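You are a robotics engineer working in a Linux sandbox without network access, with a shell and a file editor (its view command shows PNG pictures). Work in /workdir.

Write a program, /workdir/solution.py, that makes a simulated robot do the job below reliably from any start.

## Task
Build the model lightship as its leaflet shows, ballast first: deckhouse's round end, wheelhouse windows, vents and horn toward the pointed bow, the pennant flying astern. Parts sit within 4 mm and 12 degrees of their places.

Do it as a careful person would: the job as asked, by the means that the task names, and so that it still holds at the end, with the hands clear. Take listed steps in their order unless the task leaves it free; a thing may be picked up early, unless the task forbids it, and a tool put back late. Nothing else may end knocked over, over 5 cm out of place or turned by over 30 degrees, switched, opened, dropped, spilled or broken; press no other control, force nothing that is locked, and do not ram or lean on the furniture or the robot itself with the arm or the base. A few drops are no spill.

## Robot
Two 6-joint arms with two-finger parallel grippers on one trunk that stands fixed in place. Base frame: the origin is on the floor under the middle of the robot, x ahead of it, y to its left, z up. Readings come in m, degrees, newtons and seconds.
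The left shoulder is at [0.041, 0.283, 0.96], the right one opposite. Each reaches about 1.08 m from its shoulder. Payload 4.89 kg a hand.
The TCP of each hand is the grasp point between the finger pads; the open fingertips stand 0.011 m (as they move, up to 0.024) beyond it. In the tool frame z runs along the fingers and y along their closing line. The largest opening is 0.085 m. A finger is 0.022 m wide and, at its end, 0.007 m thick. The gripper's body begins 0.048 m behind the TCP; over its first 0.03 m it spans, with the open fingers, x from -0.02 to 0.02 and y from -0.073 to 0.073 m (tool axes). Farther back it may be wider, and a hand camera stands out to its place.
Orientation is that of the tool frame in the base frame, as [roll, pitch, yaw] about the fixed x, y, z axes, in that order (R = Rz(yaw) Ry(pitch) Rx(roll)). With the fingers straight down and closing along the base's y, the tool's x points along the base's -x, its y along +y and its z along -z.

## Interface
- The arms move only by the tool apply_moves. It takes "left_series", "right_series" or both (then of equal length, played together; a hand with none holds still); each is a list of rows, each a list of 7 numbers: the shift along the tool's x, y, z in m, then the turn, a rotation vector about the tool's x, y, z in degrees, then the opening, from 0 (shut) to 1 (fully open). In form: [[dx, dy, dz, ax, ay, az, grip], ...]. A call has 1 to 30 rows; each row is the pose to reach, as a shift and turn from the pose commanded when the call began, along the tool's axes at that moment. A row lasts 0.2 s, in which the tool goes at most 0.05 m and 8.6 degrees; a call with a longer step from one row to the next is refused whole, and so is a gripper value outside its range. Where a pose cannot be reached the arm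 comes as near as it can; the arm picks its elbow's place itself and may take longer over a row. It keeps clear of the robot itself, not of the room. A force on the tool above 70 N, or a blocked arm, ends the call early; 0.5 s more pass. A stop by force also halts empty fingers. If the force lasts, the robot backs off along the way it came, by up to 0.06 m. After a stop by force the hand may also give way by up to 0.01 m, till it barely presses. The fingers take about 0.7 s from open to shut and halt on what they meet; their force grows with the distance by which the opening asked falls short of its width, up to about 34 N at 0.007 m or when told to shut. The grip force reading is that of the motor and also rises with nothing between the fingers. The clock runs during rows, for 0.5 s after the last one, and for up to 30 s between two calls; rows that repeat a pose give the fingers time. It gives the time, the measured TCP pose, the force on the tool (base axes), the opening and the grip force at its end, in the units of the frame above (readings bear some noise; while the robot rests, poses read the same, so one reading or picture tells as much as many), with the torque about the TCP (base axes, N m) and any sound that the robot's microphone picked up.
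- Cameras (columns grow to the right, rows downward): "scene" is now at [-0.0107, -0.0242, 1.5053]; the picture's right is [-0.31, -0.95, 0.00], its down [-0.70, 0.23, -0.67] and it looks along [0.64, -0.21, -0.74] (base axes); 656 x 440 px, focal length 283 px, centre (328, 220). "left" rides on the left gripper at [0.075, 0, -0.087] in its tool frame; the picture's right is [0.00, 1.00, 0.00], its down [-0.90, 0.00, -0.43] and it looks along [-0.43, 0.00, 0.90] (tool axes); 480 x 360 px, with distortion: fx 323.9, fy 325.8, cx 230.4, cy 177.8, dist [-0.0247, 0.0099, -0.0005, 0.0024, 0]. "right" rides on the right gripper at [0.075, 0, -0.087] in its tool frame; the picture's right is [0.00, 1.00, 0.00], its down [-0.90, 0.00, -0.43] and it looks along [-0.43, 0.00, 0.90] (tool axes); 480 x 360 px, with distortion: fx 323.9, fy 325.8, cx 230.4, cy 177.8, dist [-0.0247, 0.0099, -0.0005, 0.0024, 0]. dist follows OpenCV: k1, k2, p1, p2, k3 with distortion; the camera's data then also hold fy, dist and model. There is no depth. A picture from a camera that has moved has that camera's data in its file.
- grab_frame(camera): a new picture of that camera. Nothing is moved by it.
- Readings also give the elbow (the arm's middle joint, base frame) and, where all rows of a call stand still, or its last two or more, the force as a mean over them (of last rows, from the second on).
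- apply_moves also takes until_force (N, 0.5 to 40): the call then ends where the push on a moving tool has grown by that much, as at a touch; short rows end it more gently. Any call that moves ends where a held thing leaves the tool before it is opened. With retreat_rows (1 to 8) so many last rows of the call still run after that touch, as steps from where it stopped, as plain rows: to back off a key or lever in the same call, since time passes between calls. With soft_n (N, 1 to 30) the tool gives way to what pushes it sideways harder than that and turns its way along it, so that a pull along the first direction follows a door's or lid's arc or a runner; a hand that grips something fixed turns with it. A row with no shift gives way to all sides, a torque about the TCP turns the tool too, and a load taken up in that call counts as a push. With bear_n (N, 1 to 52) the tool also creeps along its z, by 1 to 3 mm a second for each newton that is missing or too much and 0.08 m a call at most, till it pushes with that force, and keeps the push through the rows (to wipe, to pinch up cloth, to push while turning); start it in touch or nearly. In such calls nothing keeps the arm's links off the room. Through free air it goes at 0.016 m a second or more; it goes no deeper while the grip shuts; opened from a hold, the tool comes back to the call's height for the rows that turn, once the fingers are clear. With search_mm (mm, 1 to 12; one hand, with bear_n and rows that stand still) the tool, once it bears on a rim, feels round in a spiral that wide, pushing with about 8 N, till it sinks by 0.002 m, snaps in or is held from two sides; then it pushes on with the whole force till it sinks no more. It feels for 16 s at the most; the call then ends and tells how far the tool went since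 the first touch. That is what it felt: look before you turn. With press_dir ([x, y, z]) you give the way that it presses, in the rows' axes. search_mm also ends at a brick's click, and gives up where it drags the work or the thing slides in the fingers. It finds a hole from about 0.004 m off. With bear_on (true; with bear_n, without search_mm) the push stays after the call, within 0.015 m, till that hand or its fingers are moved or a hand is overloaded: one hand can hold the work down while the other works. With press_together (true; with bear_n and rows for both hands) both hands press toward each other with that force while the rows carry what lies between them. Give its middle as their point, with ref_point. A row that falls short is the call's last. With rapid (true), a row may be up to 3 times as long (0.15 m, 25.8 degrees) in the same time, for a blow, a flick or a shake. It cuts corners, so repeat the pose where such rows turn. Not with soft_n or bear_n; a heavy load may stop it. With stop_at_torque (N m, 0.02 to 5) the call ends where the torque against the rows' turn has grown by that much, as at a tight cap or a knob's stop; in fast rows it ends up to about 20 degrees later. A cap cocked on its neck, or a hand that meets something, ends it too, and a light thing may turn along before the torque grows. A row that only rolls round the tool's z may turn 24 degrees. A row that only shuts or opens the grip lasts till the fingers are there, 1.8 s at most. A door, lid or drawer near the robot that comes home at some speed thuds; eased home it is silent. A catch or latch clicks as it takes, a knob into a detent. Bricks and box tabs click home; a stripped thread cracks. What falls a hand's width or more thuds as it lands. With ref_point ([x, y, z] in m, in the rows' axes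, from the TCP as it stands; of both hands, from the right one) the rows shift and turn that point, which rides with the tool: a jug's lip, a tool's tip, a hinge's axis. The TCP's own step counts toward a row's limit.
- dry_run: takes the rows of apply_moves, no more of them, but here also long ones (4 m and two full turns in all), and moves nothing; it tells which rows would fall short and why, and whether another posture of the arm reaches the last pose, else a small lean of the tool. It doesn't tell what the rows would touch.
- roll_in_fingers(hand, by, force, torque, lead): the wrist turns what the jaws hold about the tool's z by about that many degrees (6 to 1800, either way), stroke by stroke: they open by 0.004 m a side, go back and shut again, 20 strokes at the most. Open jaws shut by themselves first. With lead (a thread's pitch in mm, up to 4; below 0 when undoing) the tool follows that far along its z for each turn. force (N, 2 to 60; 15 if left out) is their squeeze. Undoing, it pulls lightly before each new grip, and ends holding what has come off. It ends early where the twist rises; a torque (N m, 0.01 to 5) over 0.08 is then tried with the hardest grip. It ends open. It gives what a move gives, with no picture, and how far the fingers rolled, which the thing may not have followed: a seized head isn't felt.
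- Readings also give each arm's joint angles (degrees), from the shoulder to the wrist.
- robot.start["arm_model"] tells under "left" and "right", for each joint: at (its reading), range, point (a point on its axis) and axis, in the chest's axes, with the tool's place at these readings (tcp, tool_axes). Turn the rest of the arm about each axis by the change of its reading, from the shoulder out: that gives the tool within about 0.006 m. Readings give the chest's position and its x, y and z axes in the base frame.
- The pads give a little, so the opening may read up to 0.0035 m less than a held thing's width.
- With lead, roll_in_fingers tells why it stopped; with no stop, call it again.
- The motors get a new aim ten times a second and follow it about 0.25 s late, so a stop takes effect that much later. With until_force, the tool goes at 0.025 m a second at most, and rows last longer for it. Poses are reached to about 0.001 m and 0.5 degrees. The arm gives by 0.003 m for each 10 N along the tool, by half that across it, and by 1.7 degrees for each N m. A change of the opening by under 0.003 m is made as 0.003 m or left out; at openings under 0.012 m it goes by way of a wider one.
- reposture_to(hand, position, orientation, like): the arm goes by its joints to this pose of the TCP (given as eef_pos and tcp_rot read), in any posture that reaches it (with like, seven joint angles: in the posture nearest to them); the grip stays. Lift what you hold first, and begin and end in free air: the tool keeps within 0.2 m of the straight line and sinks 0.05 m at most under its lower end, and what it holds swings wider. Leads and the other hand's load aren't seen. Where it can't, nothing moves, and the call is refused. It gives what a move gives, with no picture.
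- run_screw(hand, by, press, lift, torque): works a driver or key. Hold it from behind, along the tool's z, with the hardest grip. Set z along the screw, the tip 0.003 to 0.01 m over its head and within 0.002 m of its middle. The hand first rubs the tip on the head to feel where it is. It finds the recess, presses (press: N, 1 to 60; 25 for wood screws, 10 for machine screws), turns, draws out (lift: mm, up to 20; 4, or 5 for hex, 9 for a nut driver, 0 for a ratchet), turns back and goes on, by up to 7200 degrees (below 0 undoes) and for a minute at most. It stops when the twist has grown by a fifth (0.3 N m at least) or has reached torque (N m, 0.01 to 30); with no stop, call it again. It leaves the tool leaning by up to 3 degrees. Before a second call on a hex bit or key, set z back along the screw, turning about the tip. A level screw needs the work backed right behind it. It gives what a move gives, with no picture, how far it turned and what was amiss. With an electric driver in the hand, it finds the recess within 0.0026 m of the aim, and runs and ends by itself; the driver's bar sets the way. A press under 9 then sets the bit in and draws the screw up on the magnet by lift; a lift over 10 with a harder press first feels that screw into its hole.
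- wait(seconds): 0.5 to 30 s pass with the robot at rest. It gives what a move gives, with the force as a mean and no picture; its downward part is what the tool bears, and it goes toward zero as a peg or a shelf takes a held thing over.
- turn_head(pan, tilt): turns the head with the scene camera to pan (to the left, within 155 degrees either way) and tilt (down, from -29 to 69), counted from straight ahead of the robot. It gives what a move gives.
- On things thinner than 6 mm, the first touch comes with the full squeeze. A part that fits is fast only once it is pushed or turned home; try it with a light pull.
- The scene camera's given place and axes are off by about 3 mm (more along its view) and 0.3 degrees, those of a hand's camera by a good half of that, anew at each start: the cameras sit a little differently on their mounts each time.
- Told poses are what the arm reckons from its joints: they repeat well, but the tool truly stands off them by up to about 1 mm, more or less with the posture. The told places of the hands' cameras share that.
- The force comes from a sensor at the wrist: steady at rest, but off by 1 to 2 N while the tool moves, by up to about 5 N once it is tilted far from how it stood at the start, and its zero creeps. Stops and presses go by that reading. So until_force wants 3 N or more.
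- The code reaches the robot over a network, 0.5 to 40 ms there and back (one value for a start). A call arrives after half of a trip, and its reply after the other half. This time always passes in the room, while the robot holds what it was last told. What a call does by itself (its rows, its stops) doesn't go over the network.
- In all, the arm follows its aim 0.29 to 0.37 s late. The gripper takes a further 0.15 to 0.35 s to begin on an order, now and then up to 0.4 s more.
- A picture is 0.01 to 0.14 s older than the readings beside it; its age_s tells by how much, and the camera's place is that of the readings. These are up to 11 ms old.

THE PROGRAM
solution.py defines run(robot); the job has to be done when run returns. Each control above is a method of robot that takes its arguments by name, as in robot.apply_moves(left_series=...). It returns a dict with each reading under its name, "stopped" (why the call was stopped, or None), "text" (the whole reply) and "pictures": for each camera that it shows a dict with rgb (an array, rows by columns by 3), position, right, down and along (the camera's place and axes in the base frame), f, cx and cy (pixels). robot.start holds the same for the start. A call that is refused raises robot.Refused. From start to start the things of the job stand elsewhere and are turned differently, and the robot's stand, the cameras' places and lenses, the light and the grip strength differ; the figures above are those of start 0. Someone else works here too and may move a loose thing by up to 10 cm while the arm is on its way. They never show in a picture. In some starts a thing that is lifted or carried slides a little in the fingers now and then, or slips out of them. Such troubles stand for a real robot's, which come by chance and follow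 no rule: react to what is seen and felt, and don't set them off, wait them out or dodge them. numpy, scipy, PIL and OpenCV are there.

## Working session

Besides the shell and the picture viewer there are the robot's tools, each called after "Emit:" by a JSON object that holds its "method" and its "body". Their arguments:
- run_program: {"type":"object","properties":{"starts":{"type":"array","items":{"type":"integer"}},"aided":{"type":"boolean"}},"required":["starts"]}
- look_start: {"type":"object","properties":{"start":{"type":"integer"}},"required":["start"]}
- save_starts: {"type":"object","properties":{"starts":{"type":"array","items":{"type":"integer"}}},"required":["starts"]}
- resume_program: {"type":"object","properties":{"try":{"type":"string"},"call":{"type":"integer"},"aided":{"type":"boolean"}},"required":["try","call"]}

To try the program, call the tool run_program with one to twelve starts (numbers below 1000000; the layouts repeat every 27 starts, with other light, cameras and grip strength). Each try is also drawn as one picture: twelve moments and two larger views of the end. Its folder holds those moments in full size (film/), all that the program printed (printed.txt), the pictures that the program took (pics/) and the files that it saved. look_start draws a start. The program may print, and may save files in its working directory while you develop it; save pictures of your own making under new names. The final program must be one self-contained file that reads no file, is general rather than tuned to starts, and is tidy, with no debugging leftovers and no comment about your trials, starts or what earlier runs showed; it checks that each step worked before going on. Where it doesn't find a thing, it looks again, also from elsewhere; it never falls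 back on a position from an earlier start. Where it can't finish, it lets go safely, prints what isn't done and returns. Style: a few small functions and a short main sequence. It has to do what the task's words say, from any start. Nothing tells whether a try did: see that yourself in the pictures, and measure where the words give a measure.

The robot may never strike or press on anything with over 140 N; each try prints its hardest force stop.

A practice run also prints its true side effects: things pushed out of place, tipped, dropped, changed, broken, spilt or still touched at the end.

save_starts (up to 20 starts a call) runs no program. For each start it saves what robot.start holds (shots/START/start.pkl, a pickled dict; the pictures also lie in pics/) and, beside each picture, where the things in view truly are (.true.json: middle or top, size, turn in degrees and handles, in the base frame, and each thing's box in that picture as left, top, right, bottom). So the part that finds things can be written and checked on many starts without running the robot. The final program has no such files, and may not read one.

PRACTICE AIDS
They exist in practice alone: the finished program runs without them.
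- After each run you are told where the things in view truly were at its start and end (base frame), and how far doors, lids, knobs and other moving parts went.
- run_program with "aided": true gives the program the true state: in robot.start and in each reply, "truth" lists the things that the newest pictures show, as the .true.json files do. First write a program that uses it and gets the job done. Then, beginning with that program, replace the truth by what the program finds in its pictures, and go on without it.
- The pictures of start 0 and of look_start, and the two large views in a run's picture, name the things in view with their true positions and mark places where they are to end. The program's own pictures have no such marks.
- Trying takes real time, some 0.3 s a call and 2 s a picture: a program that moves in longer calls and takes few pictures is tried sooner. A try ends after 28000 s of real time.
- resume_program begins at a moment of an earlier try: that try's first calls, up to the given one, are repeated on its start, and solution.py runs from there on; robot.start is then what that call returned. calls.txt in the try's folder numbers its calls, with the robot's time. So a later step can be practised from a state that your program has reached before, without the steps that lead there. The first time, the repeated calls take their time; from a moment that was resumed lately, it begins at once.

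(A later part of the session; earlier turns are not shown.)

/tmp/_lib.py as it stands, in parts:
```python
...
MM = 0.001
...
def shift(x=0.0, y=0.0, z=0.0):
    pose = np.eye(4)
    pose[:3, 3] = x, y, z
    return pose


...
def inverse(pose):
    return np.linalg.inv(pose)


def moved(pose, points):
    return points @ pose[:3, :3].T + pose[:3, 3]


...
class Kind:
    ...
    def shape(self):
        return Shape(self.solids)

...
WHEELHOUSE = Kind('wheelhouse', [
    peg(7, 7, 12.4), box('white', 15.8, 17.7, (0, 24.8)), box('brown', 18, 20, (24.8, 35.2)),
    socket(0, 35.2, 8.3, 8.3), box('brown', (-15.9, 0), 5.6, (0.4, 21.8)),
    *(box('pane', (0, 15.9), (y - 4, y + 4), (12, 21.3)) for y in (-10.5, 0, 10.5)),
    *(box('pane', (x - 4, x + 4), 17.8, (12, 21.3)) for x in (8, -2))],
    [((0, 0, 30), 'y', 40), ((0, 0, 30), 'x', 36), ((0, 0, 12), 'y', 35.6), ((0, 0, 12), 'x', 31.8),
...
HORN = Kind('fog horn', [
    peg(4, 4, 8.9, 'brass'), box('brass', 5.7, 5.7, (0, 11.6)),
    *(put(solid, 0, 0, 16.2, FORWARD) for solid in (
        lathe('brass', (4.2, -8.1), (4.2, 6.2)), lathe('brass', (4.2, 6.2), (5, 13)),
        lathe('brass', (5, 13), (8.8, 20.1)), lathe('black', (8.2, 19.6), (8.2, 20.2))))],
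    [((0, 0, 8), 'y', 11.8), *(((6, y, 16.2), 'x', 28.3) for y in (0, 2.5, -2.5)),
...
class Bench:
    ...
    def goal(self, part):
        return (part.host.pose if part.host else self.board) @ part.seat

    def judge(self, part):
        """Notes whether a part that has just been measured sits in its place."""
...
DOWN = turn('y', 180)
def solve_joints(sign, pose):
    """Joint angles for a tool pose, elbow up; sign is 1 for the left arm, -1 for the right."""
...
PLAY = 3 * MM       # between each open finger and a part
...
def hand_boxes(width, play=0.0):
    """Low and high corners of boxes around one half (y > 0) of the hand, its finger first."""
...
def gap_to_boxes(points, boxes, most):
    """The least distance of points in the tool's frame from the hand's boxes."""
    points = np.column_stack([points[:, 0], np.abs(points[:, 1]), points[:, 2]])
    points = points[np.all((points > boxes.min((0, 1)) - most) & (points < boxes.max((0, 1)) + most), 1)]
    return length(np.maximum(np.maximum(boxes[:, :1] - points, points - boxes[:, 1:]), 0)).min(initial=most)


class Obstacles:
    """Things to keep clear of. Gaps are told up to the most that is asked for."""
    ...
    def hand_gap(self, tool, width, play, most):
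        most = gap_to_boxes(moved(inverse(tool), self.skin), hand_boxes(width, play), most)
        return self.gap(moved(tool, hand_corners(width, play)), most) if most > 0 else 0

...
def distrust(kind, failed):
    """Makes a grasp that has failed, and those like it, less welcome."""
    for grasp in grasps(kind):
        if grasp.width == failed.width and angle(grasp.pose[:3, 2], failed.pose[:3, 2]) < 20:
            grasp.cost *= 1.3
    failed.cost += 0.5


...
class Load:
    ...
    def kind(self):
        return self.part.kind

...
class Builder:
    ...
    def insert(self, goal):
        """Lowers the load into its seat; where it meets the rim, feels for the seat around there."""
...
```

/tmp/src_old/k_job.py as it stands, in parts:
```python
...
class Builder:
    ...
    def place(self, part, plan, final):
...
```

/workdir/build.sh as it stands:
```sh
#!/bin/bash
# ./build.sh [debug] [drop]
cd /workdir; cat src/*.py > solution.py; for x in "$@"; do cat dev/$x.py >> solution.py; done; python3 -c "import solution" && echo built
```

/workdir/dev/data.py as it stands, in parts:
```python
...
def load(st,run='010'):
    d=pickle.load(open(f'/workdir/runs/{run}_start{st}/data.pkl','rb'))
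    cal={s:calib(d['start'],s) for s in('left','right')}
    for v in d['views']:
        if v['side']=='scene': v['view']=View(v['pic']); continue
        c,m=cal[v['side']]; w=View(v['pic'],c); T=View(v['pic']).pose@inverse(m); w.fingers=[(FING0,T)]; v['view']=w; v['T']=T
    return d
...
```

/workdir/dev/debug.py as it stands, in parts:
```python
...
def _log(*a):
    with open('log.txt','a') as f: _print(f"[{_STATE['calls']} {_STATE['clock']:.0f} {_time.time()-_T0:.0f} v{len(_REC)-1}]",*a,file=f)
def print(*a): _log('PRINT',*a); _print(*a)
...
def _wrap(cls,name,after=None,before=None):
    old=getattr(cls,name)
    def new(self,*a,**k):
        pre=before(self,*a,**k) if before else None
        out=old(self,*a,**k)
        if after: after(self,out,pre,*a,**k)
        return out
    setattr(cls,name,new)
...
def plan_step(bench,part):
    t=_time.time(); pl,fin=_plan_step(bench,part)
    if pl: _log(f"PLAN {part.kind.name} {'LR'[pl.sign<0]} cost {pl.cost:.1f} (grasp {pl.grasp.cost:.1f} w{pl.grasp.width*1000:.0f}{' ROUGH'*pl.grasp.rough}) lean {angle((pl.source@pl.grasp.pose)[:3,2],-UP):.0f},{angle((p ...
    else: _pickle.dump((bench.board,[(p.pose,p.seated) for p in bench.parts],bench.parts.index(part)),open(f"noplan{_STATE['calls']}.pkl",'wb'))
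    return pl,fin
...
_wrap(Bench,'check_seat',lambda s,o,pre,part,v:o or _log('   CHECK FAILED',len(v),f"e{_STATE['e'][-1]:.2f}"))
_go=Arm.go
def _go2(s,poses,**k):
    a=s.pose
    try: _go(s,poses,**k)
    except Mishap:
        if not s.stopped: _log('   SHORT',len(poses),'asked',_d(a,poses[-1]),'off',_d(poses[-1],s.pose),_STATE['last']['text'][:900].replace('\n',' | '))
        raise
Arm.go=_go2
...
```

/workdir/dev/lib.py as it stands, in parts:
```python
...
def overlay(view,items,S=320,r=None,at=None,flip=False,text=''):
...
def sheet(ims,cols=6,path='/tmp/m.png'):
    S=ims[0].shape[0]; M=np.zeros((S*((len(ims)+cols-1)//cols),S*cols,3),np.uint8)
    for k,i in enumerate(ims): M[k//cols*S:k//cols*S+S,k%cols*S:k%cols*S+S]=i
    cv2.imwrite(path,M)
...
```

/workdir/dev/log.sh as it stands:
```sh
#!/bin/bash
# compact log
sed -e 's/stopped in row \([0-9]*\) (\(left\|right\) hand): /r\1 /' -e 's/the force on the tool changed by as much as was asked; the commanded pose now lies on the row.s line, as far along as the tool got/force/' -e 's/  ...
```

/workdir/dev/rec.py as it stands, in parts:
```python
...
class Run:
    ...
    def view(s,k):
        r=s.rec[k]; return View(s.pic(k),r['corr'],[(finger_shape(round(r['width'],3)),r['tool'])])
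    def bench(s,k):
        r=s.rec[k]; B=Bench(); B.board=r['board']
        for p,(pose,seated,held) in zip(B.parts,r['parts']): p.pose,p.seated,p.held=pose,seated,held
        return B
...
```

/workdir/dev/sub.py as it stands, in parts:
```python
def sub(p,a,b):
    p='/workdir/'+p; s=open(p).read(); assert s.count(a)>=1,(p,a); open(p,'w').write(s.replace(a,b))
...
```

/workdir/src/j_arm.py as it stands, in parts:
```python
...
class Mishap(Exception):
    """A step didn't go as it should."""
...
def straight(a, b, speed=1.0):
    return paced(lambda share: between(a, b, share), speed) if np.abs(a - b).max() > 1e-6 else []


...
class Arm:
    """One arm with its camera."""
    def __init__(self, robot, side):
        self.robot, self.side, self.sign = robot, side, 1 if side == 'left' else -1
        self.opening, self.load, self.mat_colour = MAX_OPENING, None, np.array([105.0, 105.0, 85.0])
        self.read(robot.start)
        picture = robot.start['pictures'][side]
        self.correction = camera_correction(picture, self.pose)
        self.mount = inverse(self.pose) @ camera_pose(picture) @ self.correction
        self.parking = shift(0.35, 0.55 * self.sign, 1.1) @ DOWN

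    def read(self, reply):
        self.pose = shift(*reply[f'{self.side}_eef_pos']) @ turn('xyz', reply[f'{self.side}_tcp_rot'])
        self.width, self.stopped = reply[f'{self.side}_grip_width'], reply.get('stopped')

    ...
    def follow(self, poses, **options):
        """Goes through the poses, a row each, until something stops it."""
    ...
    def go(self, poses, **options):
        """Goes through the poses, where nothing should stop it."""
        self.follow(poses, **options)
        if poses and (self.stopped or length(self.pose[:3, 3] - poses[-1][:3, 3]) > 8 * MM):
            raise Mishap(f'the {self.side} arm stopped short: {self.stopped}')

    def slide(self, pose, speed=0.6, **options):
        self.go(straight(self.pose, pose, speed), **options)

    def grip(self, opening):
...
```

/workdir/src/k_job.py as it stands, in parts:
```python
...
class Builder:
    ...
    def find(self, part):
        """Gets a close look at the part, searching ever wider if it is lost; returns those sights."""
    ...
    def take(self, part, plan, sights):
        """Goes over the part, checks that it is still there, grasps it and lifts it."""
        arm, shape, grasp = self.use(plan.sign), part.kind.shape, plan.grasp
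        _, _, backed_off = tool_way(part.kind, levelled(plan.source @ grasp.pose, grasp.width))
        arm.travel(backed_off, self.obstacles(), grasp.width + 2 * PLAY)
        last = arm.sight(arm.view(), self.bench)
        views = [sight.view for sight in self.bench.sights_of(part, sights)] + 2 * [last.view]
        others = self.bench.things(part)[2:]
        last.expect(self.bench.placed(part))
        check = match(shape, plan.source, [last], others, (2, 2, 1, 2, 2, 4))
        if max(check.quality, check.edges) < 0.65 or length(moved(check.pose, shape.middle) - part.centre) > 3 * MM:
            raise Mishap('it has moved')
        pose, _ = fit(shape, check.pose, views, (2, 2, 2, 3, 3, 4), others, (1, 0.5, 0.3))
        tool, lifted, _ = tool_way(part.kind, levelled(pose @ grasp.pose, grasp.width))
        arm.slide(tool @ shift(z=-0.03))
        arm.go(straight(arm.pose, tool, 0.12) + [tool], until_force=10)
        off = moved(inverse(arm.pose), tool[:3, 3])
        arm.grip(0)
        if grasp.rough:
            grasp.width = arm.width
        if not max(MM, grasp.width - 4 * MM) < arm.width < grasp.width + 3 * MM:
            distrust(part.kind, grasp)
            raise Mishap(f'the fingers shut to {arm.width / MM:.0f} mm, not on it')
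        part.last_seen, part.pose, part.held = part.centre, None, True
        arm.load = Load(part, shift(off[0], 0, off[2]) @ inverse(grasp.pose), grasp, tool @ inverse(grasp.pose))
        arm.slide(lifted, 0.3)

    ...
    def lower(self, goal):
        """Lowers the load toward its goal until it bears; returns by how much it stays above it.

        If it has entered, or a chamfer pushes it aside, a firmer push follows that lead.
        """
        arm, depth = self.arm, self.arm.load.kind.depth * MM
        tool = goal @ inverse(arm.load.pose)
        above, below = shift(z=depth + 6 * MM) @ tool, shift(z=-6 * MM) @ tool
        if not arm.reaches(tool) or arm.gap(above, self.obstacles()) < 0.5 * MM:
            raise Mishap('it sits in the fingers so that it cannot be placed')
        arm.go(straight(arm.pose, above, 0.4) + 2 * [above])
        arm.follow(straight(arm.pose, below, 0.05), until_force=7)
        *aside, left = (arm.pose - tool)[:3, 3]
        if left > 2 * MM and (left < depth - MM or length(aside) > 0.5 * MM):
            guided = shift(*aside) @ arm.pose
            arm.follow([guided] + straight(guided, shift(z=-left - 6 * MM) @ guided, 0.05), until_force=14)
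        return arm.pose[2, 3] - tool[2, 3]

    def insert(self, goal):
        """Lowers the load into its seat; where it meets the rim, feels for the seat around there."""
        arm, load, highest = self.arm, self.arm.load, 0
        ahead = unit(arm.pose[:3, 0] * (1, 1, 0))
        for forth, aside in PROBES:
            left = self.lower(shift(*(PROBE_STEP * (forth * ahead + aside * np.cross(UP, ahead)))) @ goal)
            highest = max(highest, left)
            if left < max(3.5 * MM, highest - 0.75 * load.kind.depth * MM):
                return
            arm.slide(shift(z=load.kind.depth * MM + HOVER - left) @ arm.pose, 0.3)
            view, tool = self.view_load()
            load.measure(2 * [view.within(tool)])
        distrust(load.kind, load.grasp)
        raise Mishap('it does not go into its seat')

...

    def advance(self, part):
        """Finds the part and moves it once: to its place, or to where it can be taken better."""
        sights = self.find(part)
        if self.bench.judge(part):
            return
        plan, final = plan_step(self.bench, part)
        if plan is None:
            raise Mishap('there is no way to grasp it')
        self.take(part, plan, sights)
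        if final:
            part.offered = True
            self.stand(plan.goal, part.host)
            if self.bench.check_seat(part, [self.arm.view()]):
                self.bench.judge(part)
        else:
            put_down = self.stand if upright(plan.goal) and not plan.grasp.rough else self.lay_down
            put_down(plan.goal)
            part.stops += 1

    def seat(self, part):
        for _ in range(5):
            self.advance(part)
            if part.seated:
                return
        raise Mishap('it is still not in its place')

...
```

```bash
cd /workdir; grep SHORT runs/024_start225/log.txt | cut -c100-1100 | sed -n '1p;4p'; grep SHORT runs/024_start225/log.txt | grep -o "left_joint angles: [^|]*"; sed -n '283,288p' runs/024_start240/calls.txt | cut -c1-400; sed -n '258,262p' runs/024_start225/calls.txt | cut -c1-300; python3 - <<'EOF'
import pickle
s=pickle.load(open('shots/0/start.pkl','rb'))
for side in ('left','right'):
    m=s['arm_model'][side]
    print(side, m if not isinstance(m,dict) else {k:(v if k!='joints' else None) for k,v in m.items()})
    for j in m.get('joints',[]): print(j)
EOF
```

```text
-32.9]mm [ 0.  -0.3  0.1]d clock: 486.5 | left_eef_pos: [0.5041, -0.3874, 0.8532] | left_tcp_rot: [179.9, 49.7, 174.6] | left_force: [1.0, 0.8, 0.9] | left_wrist_torque: [-0.03, 0.15, -0.09] | left_grip_width: 0.036 | left_grasp_force: 0.1 | left_joint angles: [62.5, 65.8, 0.0, 51.3, 149.7, 129.8, 45.0] | left_elbow: [0.233, 0.073, 1.134] | left hand out of reach, approached as far as the arm can: row 13 (row 13: the arm would meet the other arm; short by 0.008 m and 0.0 degrees) | right_eef_pos: [0.3489, -0.5486, 1.1007] | right_tcp_rot: [-179.8, 0.1, 179.8] | right_force: [-0.2, 0.0, 0.8] | right_wrist_torque: [-0.01, -0.04, -0.02] |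 right_grip_width: 0.0848 | right_grasp_force: 0.0 | right_joint angles: [-49.0, -29.1, 0.0, 117.5, 88.7, 90.0, -48.8] | right_elbow: [-0.07, -0.2602, 1.3308] | left joints allow a turn about the tool's z of: [0.0, -130.0] | chest position: [-0.0, -0.0001, 0.9598] | chest axes: [[1.0, 0.0, 0.0], [0.0, 1.0, 0.0], [0.0, 0.0,
 -35.1]mm [-0.1  0.3  0.4]d clock: 636.6 | left_eef_pos: [0.5082, -0.3831, 0.8666] | left_tcp_rot: [179.3, 50.5, 175.2] | left_force: [0.9, 1.1, 0.4] | left_wrist_torque: [-0.06, 0.09, -0.12] | left_grip_width: 0.036 | left_grasp_force: 0.1 | left_joint angles: [62.4, 65.0, 0.0, 51.0, 148.3, 131.2, 45.6] | left_elbow: [0.2319, 0.0751, 1.1389] | left hand out of reach, approached as far as the arm can: row 12 (row 12: the arm would meet the other arm; short by 0.011 m and 1.0 degrees) | right_eef_pos: [0.349, -0.5497, 1.0981] | right_tcp_rot: [-180.0, 0.2, 179.8] | right_force: [-0.8, -0.6, 0.2] | right_wrist_torque: [0.08, -0.12, -0.03] | right_grip_width: 0.0848 | right_grasp_force: 0.0 | right_joint angles: [-49.4, -28.9, 0.0, 117.7, 88.9, 89.8, -49.1] | right_elbow: [-0.069, -0.2589, 1.3321] | left joints allow a turn about the tool's z of: [220.0, -130.0] | chest position: [-0.0, -0.0001, 0.9598] | chest axes: [[1.0, -0.0001, 0.0], [0.0001, 1.0, 0.0]
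left_joint angles: [62.5, 65.8, 0.0, 51.3, 149.7, 129.8, 45.0] 
left_joint angles: [62.5, 65.6, 0.0, 50.6, 148.7, 130.1, 45.4] 
left_joint angles: [62.5, 65.6, 0.0, 49.9, 147.7, 130.3, 46.1] 
left_joint angles: [62.4, 65.0, 0.0, 51.0, 148.3, 131.2, 45.6] 
left_joint angles: [62.5, 66.1, 0.0, 50.5, 149.3, 130.1, 45.2] 
left_joint angles: [62.5, 65.3, 0.0, 50.8, 148.8, 129.9, 45.1] 
left_joint angles: [62.5, 65.6, 0.0, 50.5, 148.5, 130.5, 45.3] 
283 550.2 s apply_moves
284 551.3 s wait
285 552.4 s apply_moves
286 553.9 s apply_moves
287 558.7 s apply_moves
288 560.9 s apply_moves
258 483.2 s apply_moves
259 486.5 s apply_moves
260 487.5 s wait
261 489.8 s apply_moves
262 491.3 s apply_moves
left {'at': [7.88, -1.21, 0.0, 100.15, 98.92, 89.97, 7.94], 'range': [[-170.0, 170.0], [-95.0, 112.0], [0.0, 0.0], [2.0, 164.0], [-66.0, 273.0], [-170.0, 170.0], [-175.0, 175.0]], 'point': [[0.06, 0.42, 0.0], [0.0411, 0.2833, 0.0], [0.0411, 0.2833, 0.0], [0.0501, 0.4143, 0.4249], [0.4337, 0.3612, 0.364], [0.4163, 0.2354, 0.364], [0.5154, 0.2217, 0.264]], 'axis': [[0.0, 0.0, -1.0], [0.137, 0.9906, 0.0], [0.0, 0.0, 0.0], [0.137, 0.9906, 0.0], [-0.137, -0.9906, 0.0], [0.9906, -0.137, -0.0003], [0.0003, 0.0004, 1.0]], 'slides': [False, False, False, False, False, False, False], 'tcp': [0.5153, 0.2216, 0.122], 'tool_axes': [[-1.0, -0.0011, 0.0003], [-0.0011, 1.0, -0.0004], [-0.0003, -0.0004, -1.0]]}
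right {'at': [1.64, -1.69, 0.0, 98.76, 97.06, 89.99, 1.62], 'range': [[-170.0, 170.0], [-95.0, 112.0], [0.0, 0.0], [2.0, 164.0], [-66.0, 273.0], [-170.0, 170.0], [-175.0, 175.0]], 'point': [[0.06, -0.42, 0.0], [0.0561, -0.2821, 0.0], [0.0561, -0.2821, 0.0], [0.0473, -0.4134, 0.4248], [0.4362, -0.4022, 0.3766], [0.4325, -0.2753, 0.3766], [0.5325, -0.2724, 0.2765]], 'axis': [[0.0, 0.0, 1.0], [-0.0286, 0.9996, 0.0], [0.0, 0.0, 0.0], [-0.0286, 0.9996, 0.0], [0.0286, -0.9996, 0.0], [-0.9996, -0.0286, 0.0002], [-0.0002, 0.0001, -1.0]], 'slides': [False, False, False, False, False, False, False], 'tcp': [0.5324, -0.2724, 0.1345], 'tool_axes': [[-1.0, -0.0003, 0.0002], [-0.0003, 1.0, 0.0001], [-0.0002, 0.0001, -1.0]]}
```

View /workdir/runs/024_start225/film.png

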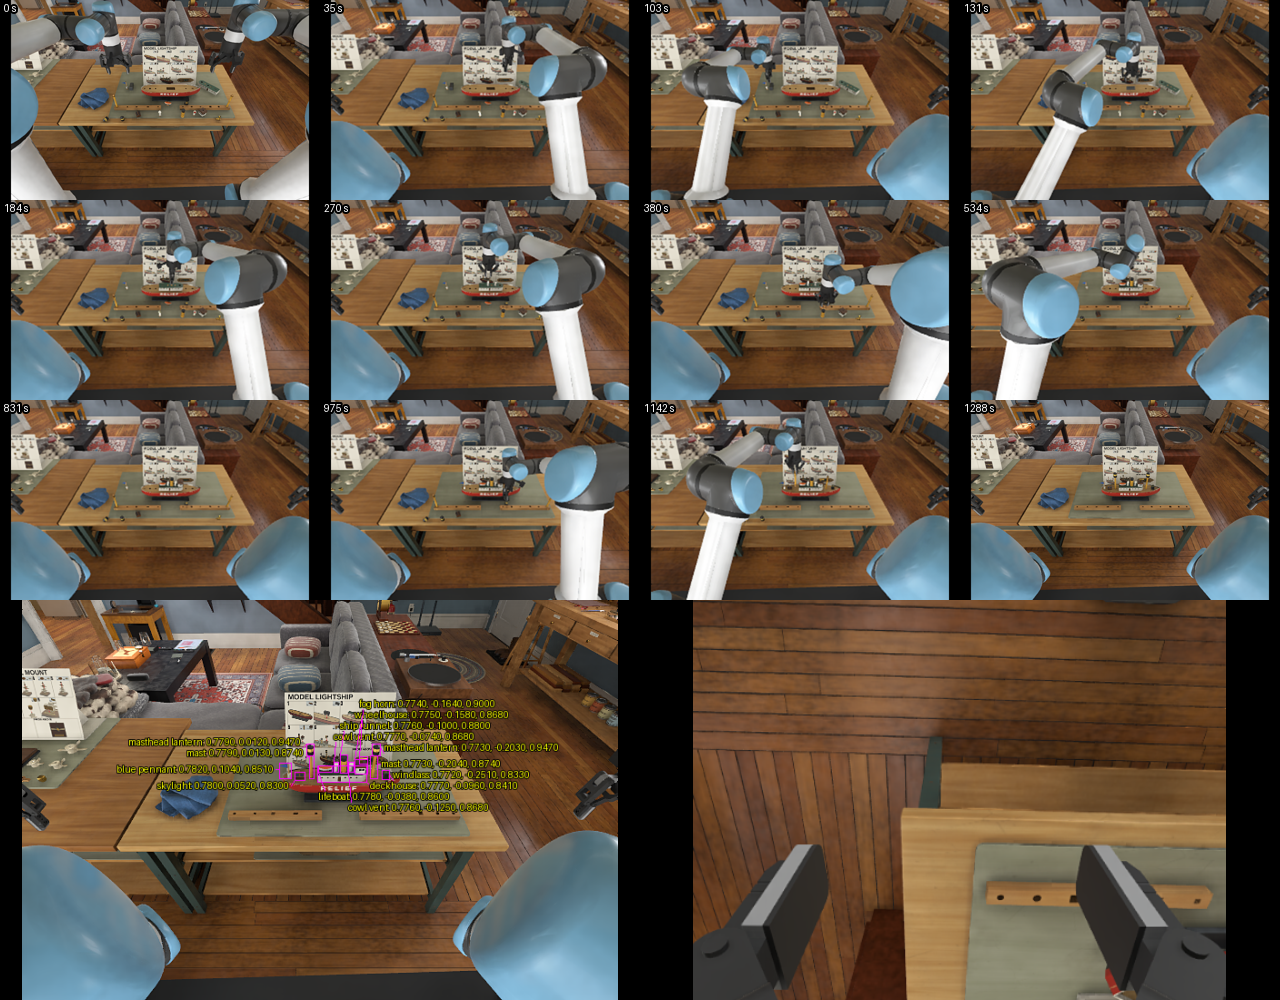

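```bash
cd /workdir; dev/log.sh 024_start240 170 | sed -n '80,106p'; cat dev/lib.py
```

```text
[235 438 820 v55] board e0.76 [-0.2 -1.4 0.1]mm [-0. -0. 0.]d
[235 438 823 v55] search fog horn q0.96 c2.1 e0.75 at [341.4 -99.7 18.8] tilt 8
[235 438 825 v55] PLAN fog horn R cost 8.8 (grasp 3.6 w28) lean 31,30 tilt 8 from [341.4 -99.7 18.8] STOP at [-300. -120. 20.] tilt 0 2s
[238 447 835 v56] pregrasp q0.88 e0.66 [0.3 -0.2 -0.4]mm [-0.8 -1.4 -0.6]d
[242 454 853 v56] taken w28.4
[250 470 883 v58] load mid [0.8 -1.1 0.1] rot [0.9 -0.3 -0.7] e0.71/0.72
[250 470 883 v58] board e0.80 [0.4 2.5 -0.3]mm [-0. -0.1 -0.1]d
[252 475 899 v58] lower [0.8 -0.3 -0.3]mm [-0. 0.1 0.1]d
[264 499 943 v60] board e0.78 [-0.2 0.6 -1.2]mm [-0. 0. -0.]d
[264 499 964 v60] search fog horn q0.76 c1.3 e0.63 at [-305.5 -120.5 29.4] tilt 4
[264 499 966 v60] PLAN fog horn L cost 5.6 (grasp 3.4 w28) lean 26,30 tilt 4 from [-305.5 -120.5 29.4] 2s
[267 520 985 v61] pregrasp q0.88 e0.71 [0.7 0.9 -0.4]mm [2.7 -1.8 0.9]d
[271 527 1002 v61] taken w28.1
[278 539 1028 v63] load mid [1. 0.8 0.2] rot [0.4 -0.1 0. ] e0.68/0.72
[278 539 1028 v63] host e0.81 [0.9 -1.3 0.4]mm [0.1 0.1 -0. ]d
[281 546 1064 v63] lower [0.2 -1. 2.5]mm [0.8 0. 0.2]d
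[283 550 1089 v63] SHORT 6 asked [0. -0. -60.]mm [-0. -0. 0.]d off [-3.3 0.1 7.6]mm [0.1 -0.9 0.1]d clock: 550.2 | left_eef_pos: [0.7724, -0.096, 0.9673] | left_tcp_rot: 
[283 550 1089 v63] PRINT fog horn: the left arm stopped short: None
[283 550 1089 v63] MISHAP
[295 573 1118 v65] board e0.79 [0.9 -1.6 1. ]mm [-0. -0. 0.]d
[295 573 1118 v65] host e0.81 [-1. 0.3 0.4]mm [-0.1 0.1 -1.9]d
[295 573 1118 v65] seated fog horn [-0.2 -0.8 1. ]mm [-1.3 0.2 -0.6]d e0.73/0.55
[302 587 1140 v67] board e0.76 [-1.5 1.6 -0.6]mm [0. 0. -0.]d
[302 587 1144 v67] search pennant q1.05 c2.6 e0.80 at [-241.6 -184. 40. ] tilt 1
[302 587 1144 v67] PLAN pennant L cost 2.6 (grasp 1.2 w12) lean 1,0 tilt 1 from [-241.6 -184. 40. ] 1s
[305 595 1156 v68] pregrasp q1.03 e0.78 [-1. -0.4 -0.1]mm [-0.1 0.3 0.3]d
[309 602 1171 v68] taken w11.9
import glob
_src=''.join(open(f).read() for f in sorted(glob.glob('/workdir/src/*.py')))
open('/tmp/_lib.py','w').write(_src)
exec(compile(_src,'/tmp/_lib.py','exec'))
np.set_printoptions(precision=2,suppress=True,linewidth=160)
def overlay(view,items,S=320,r=None,at=None,flip=False,text=''):
    shape,pose=items[0]
    c=moved(pose,shape.middle) if at is None else at
    uv=view.project(c); r=r or shape.radius*1.15*view.focal/view.local(c)[2]; k=S/2/r
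    s=-1 if flip else 1
    M=np.array([[s*k,0,S/2-s*k*uv[0]],[0,s*k,S/2-s*k*uv[1]]])
    im=cv2.warpAffine(np.clip(255*(view.image[...,::-1]/255)**0.75,0,255).astype('u1'),M,(S,S),flags=cv2.INTER_CUBIC)
    for (shape,pose),col in zip(items,[(0,255,0),(255,0,255),(255,255,0)]+[(0,255,255)]*30):
        p,t,w=shape.outline(moved(inverse(pose),view.eye)); P=moved(pose,p)
        if not len(P): continue
        ok=view.shows(P)
        for q,ww in zip(view.project(P)[ok]@M[:,:2].T+M[:,2],w[ok]):
            x,y=int(round(q[0])),int(round(q[1]))
            if 0<=x<S-1 and 0<=y<S-1: im[y:y+1+(S>300),x:x+1+(S>300)]=col
    cv2.putText(im,text,(3,12),0,0.42,(0,255,255),1)
    return im
def sheet(ims,cols=6,path='/tmp/m.png'):
    S=ims[0].shape[0]; M=np.zeros((S*((len(ims)+cols-1)//cols),S*cols,3),np.uint8)
    for k,i in enumerate(ims): M[k//cols*S:k//cols*S+S,k%cols*S:k%cols*S+S]=i
    cv2.imwrite(path,M)
def tcp_of(r,side):
    return shift(*r[side+'_eef_pos'])@turn('xyz',r[side+'_tcp_rot'])
def fit_params(make,params,obs,sigma,rounds=5,slack=(3,3,3,5,5,5),spreads=(1,0.7,0.5,0.4,0.3,0.3,0.3,0.3),spacing=1.5,prior=None):
    """obs: list of [pose,views,others,slack]; joint GN over params with poses eliminated"""
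    names=list(params); p=np.array([params[n] for n in names],float); p0=p.copy()
    for it in range(rounds):
        sp=spreads[it]*MM
        shape=Shape(make(**dict(zip(names,p))),spacing)
        alts=[]
        for k in range(len(p)):
            q=p.copy(); q[k]+=0.05; alts.append(make(**dict(zip(names,q))))
        base=make(**dict(zip(names,p))); V=np.vstack([s[1] for s in base])*MM; dV=np.array([(np.vstack([s[1] for s in a])*MM-V)/0.05 for a in alts])
        # displacement field of edge samples via segment end points
        segs=[];off=0
        for s in base:
            h=ConvexHull(s[1]*MM)
            for f,c in np.ndindex(h.neighbors.shape):
                nn=h.equations[[f,h.neighbors[f,c]],:3]
                if f<h.neighbors[f,c] and nn[0]@nn[1]<0.9999:
                    i,j=np.delete(h.simplices[f],c); cnt=int(np.ceil(length(h.points[j]-h.points[i])/(spacing*MM)))
                    segs+=[(off+i,off+j,(a+.5)/cnt) for a in range(cnt)]
            off+=len(s[1])
        segs=np.array(segs); I=segs[:,0].astype(int);J=segs[:,1].astype(int);A=segs[:,2:]
        dE=dV[:,I]*(1-A)+dV[:,J]*A
        from scipy.spatial import cKDTree
        tree=cKDTree(shape.edge)
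        N=np.eye(len(p))/sigma**2; g=(p0-p)/sigma**2; sc=[]
        for o in obs:
            if len(o)<5: o.append(o[0].copy())
            o[0],s_=fit(shape,o[0],o[1],o[3],o[2],spreads=(sp/MM*2,sp/MM)); sc.append(s_)
            n=np.zeros((6+len(p),)*2); b=np.zeros(6+len(p)); piv=moved(o[0],shape.middle)
            st=(np.array(o[3])*np.repeat([MM,np.pi/180],3))**-2.0
            n[:6,:6]+=np.diag(st); b[:6]-=st*np.append(piv-moved(o[4],shape.middle),rotation_vector(o[0]@inverse(o[4])))
            for v in o[1]:
                e=Edges(v,shape,o[0],2.5*sp,o[2])
                if not len(e.points): continue
                gaps,bk=e.match(o[0],sp); r=e.rates(o[0],piv); idx=tree.query(e.points)[1]
                Jp=np.einsum('kij,ij->ik',dE[:,idx]@o[0][:3,:3].T,r[:,:3]); Jf=np.hstack([r,Jp]); w=Jf.T*e.weights*bk
                n+=w@Jf; b+=w@gaps
            K=n[6:,:6]@np.linalg.inv(n[:6,:6]); N+=n[6:,6:]-K@n[:6,6:]; g+=b[6:]-K@b[:6]
        p=p+np.linalg.solve(N,g)
    return dict(zip(names,p.round(2).tolist())),np.sqrt(np.diag(np.linalg.inv(N))),np.array(sc)
```

```bash
cd /workdir; export OMP_NUM_THREADS=1; cat > /tmp/t1.py <<'EOF'
import sys; sys.path.insert(0,'/workdir/dev')
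from rec import *
R=Run('024_start240'); ims=[]
for k in (59,60,61):
    B=R.bench(61); ims.append(overlay(R.view(k),[(HORN.shape,B.parts[7].pose)],S=320,r=60,text=str(k)))
for k in (62,63):
    B=R.bench(k); r=R.rec[k]; ims.append(overlay(R.view(k),[(HORN.shape,r['tool']@r['load']),(WHEELHOUSE.shape,B.parts[6].pose)],S=320,r=130,text=str(k)))
for k in (64,65):
    B=R.bench(66); ims.append(overlay(R.view(k),[(HORN.shape,B.parts[7].pose)],S=320,r=60,text=str(k)))
sheet(ims,4)
B=R.bench(63); r=R.rec[63]; tool=B.goal(B.parts[7])@inverse(r['load'])
print('tool in horn',inverse(r['load']).round(4)*[1,1,1,1000])
for i,p in enumerate(B.parts[:7]):
    print(p.kind.name,[Obstacles([(p.kind.shape,p.pose)]).hand_gap(shift(z=z*MM)@tool,0.028,PLAY,0.03)*1000 for z in (2.5,0,-6)])
print('horn', [gap_to_boxes(moved(inverse(shift(z=z*MM)@tool)@B.goal(B.parts[7]),HORN.shape.edge),hand_boxes(0.034,0.),0.02)*1000 for z in (2.5,0,-6)])
print(tool[:3,3], (tool@shift(z=-.06))[:3,3])
EOF
python3 /tmp/t1.py; sed -n '276,284p' runs/024_start240/calls.txt
```

```text
tool in horn [[   0.      1.      0.      6.  ]
 [   0.87   -0.      0.5   -13.9 ]
 [   0.5     0.     -0.87   31.6 ]
 [   0.      0.      0.   1000.  ]]
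ballast [np.float64(30.0), np.float64(30.0), np.float64(30.0)]
deckhouse [np.float64(30.0), np.float64(30.0), np.float64(30.0)]
cowl vent [np.float64(7.967634126543999), np.float64(7.852165028452873), np.float64(7.815040647983551)]
cowl vent [np.float64(30.0), np.float64(30.0), np.float64(30.0)]
lifeboat [np.float64(30.0), np.float64(30.0), np.float64(30.0)]
funnel [np.float64(20.442083493663734), np.float64(20.448955952902484), np.float64(20.394960878652263)]
wheelhouse [np.float64(7.05346092581749), np.float64(4.603493958711624), 0]
horn [np.float64(2.8094062920199363), np.float64(2.800000000000011), np.float64(2.7774248991522636)]
[ 0.81 -0.09  0.92] [ 0.78 -0.1   0.97]
276 538.0 s apply_moves
277 539.1 s wait
278 539.1 s grab_frame
279 541.1 s apply_moves
280 544.0 s apply_moves
281 546.1 s apply_moves
282 548.3 s apply_moves
283 550.2 s apply_moves
284 551.3 s wait
```

View /tmp/m.png

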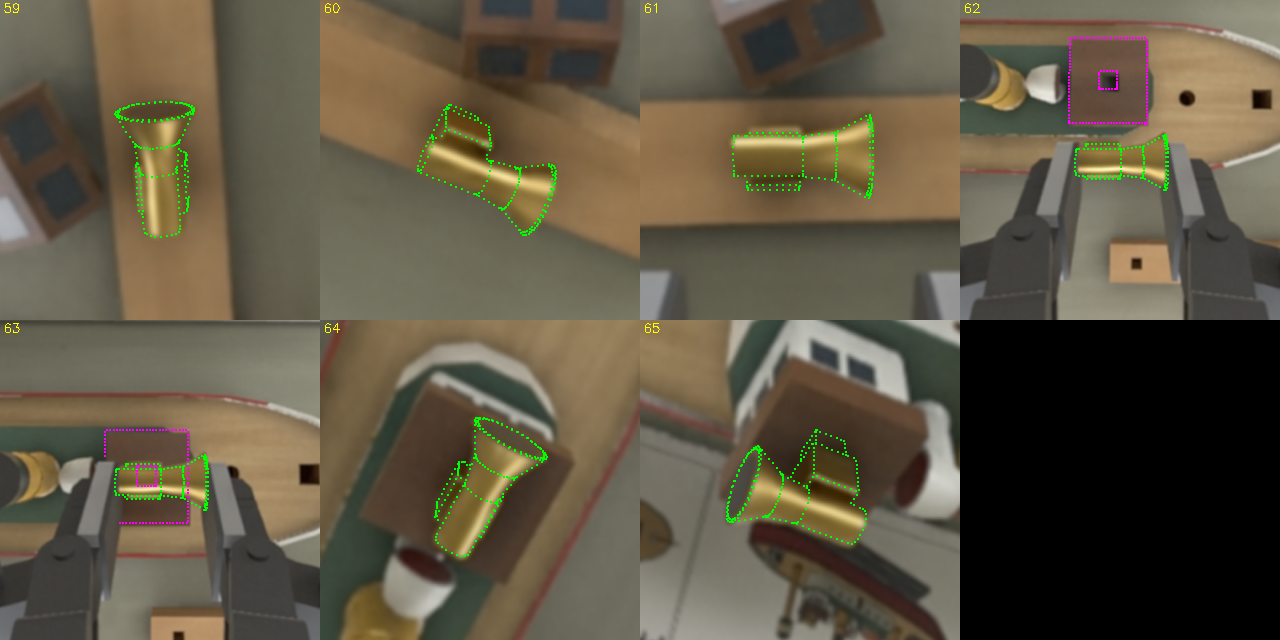

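```bash
cd /workdir; export OMP_NUM_THREADS=1; cat > /tmp/e.py <<'EOF'
exec(open('/workdir/dev/sub.py').read())
sub('src/j_arm.py','shift(0.35, 0.55 * self.sign, 1.1) @ DOWN','shift(0.33, 0.68 * self.sign, 1.17) @ DOWN')
sub('src/j_arm.py','''    def slide(self, pose, speed=0.6, **options):
        self.go(straight(self.pose, pose, speed), **options)
''','''    def slide(self, pose, speed=0.6):
        self.go(straight(self.pose, pose, speed))

    def press(self, poses, force):
        """Goes through the poses until it meets that force. If they end first, it eases off what push is left."""
        self.follow(poses, until_force=force)
        if not self.stopped:
            self.follow([shift(*(self.pose - poses[-1])[:3, 3]) @ self.pose])
''')
sub('src/k_job.py','''arm.follow(straight(arm.pose, below, 0.05), until_force=7)''','''arm.press(straight(arm.pose, below, 0.05), 7)''')
sub('src/k_job.py','''arm.follow([guided] + straight(guided, shift(z=-left - 6 * MM) @ guided, 0.05), until_force=14)''','''arm.press([guided] + straight(guided, shift(z=-left - 6 * MM) @ guided, 0.04), 14)''')
sub('src/k_job.py','''            distrust(part.kind, grasp)
''','')
sub('src/k_job.py','''        distrust(load.kind, load.grasp)
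''','')
sub('src/k_job.py','''    def advance(self, part):
        """Finds the part and moves it once: to its place, or to where it can be taken better."""
        sights = self.find(part)
        if self.bench.judge(part):
            return
        plan, final = plan_step(self.bench, part)
        if plan is None:
            raise Mishap('there is no way to grasp it')
        self.take(part, plan, sights)
        if final:
''','''    def deliver(self, part, plan, final):
        """Leaves the load at the plan's goal, and checks the seat if that is its place."""
        if final:
''')
sub('src/k_job.py','''    def seat(self, part):
''','''    def advance(self, part):
        """Finds the part and moves it once: to its place, or to where it can be taken better."""
        sights = self.find(part)
        if self.bench.judge(part):
            return
        plan, final = plan_step(self.bench, part)
        if plan is None:
            raise Mishap('there is no way to grasp it')
        try:
            self.take(part, plan, sights)
            self.deliver(part, plan, final)
        except Mishap:
            distrust(part.kind, plan.grasp)
            raise

    def seat(self, part):
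''')
sub('dev/debug.py','''_go=Arm.go
''','''_wrap(Arm,'press',lambda s,o,pre,poses,f:s.stopped or _log('   press ran out',f,(s.pose-poses[-1])[:3,3]*1000))
_go=Arm.go
''')
sub('dev/debug.py',"""_STATE['last']['text'][:900].replace('\\n',' | '))""","""' | '.join(l for l in _STATE['last']['text'].split('\\n') if 'reach' in l or l.startswith(s.side+'_joint') or l.startswith(s.side+'_force')))""")
EOF
python3 /tmp/e.py; ./build.sh debug; python3 - <<'EOF'
import sys; sys.path.insert(0,'/workdir/dev')
from lib import *
print(solve_joints(1,shift(.33,.68,1.17)@DOWN))
EOF
```

```text
built
[-64.87 -19.05 101.68  82.63  90.   -64.87]
```

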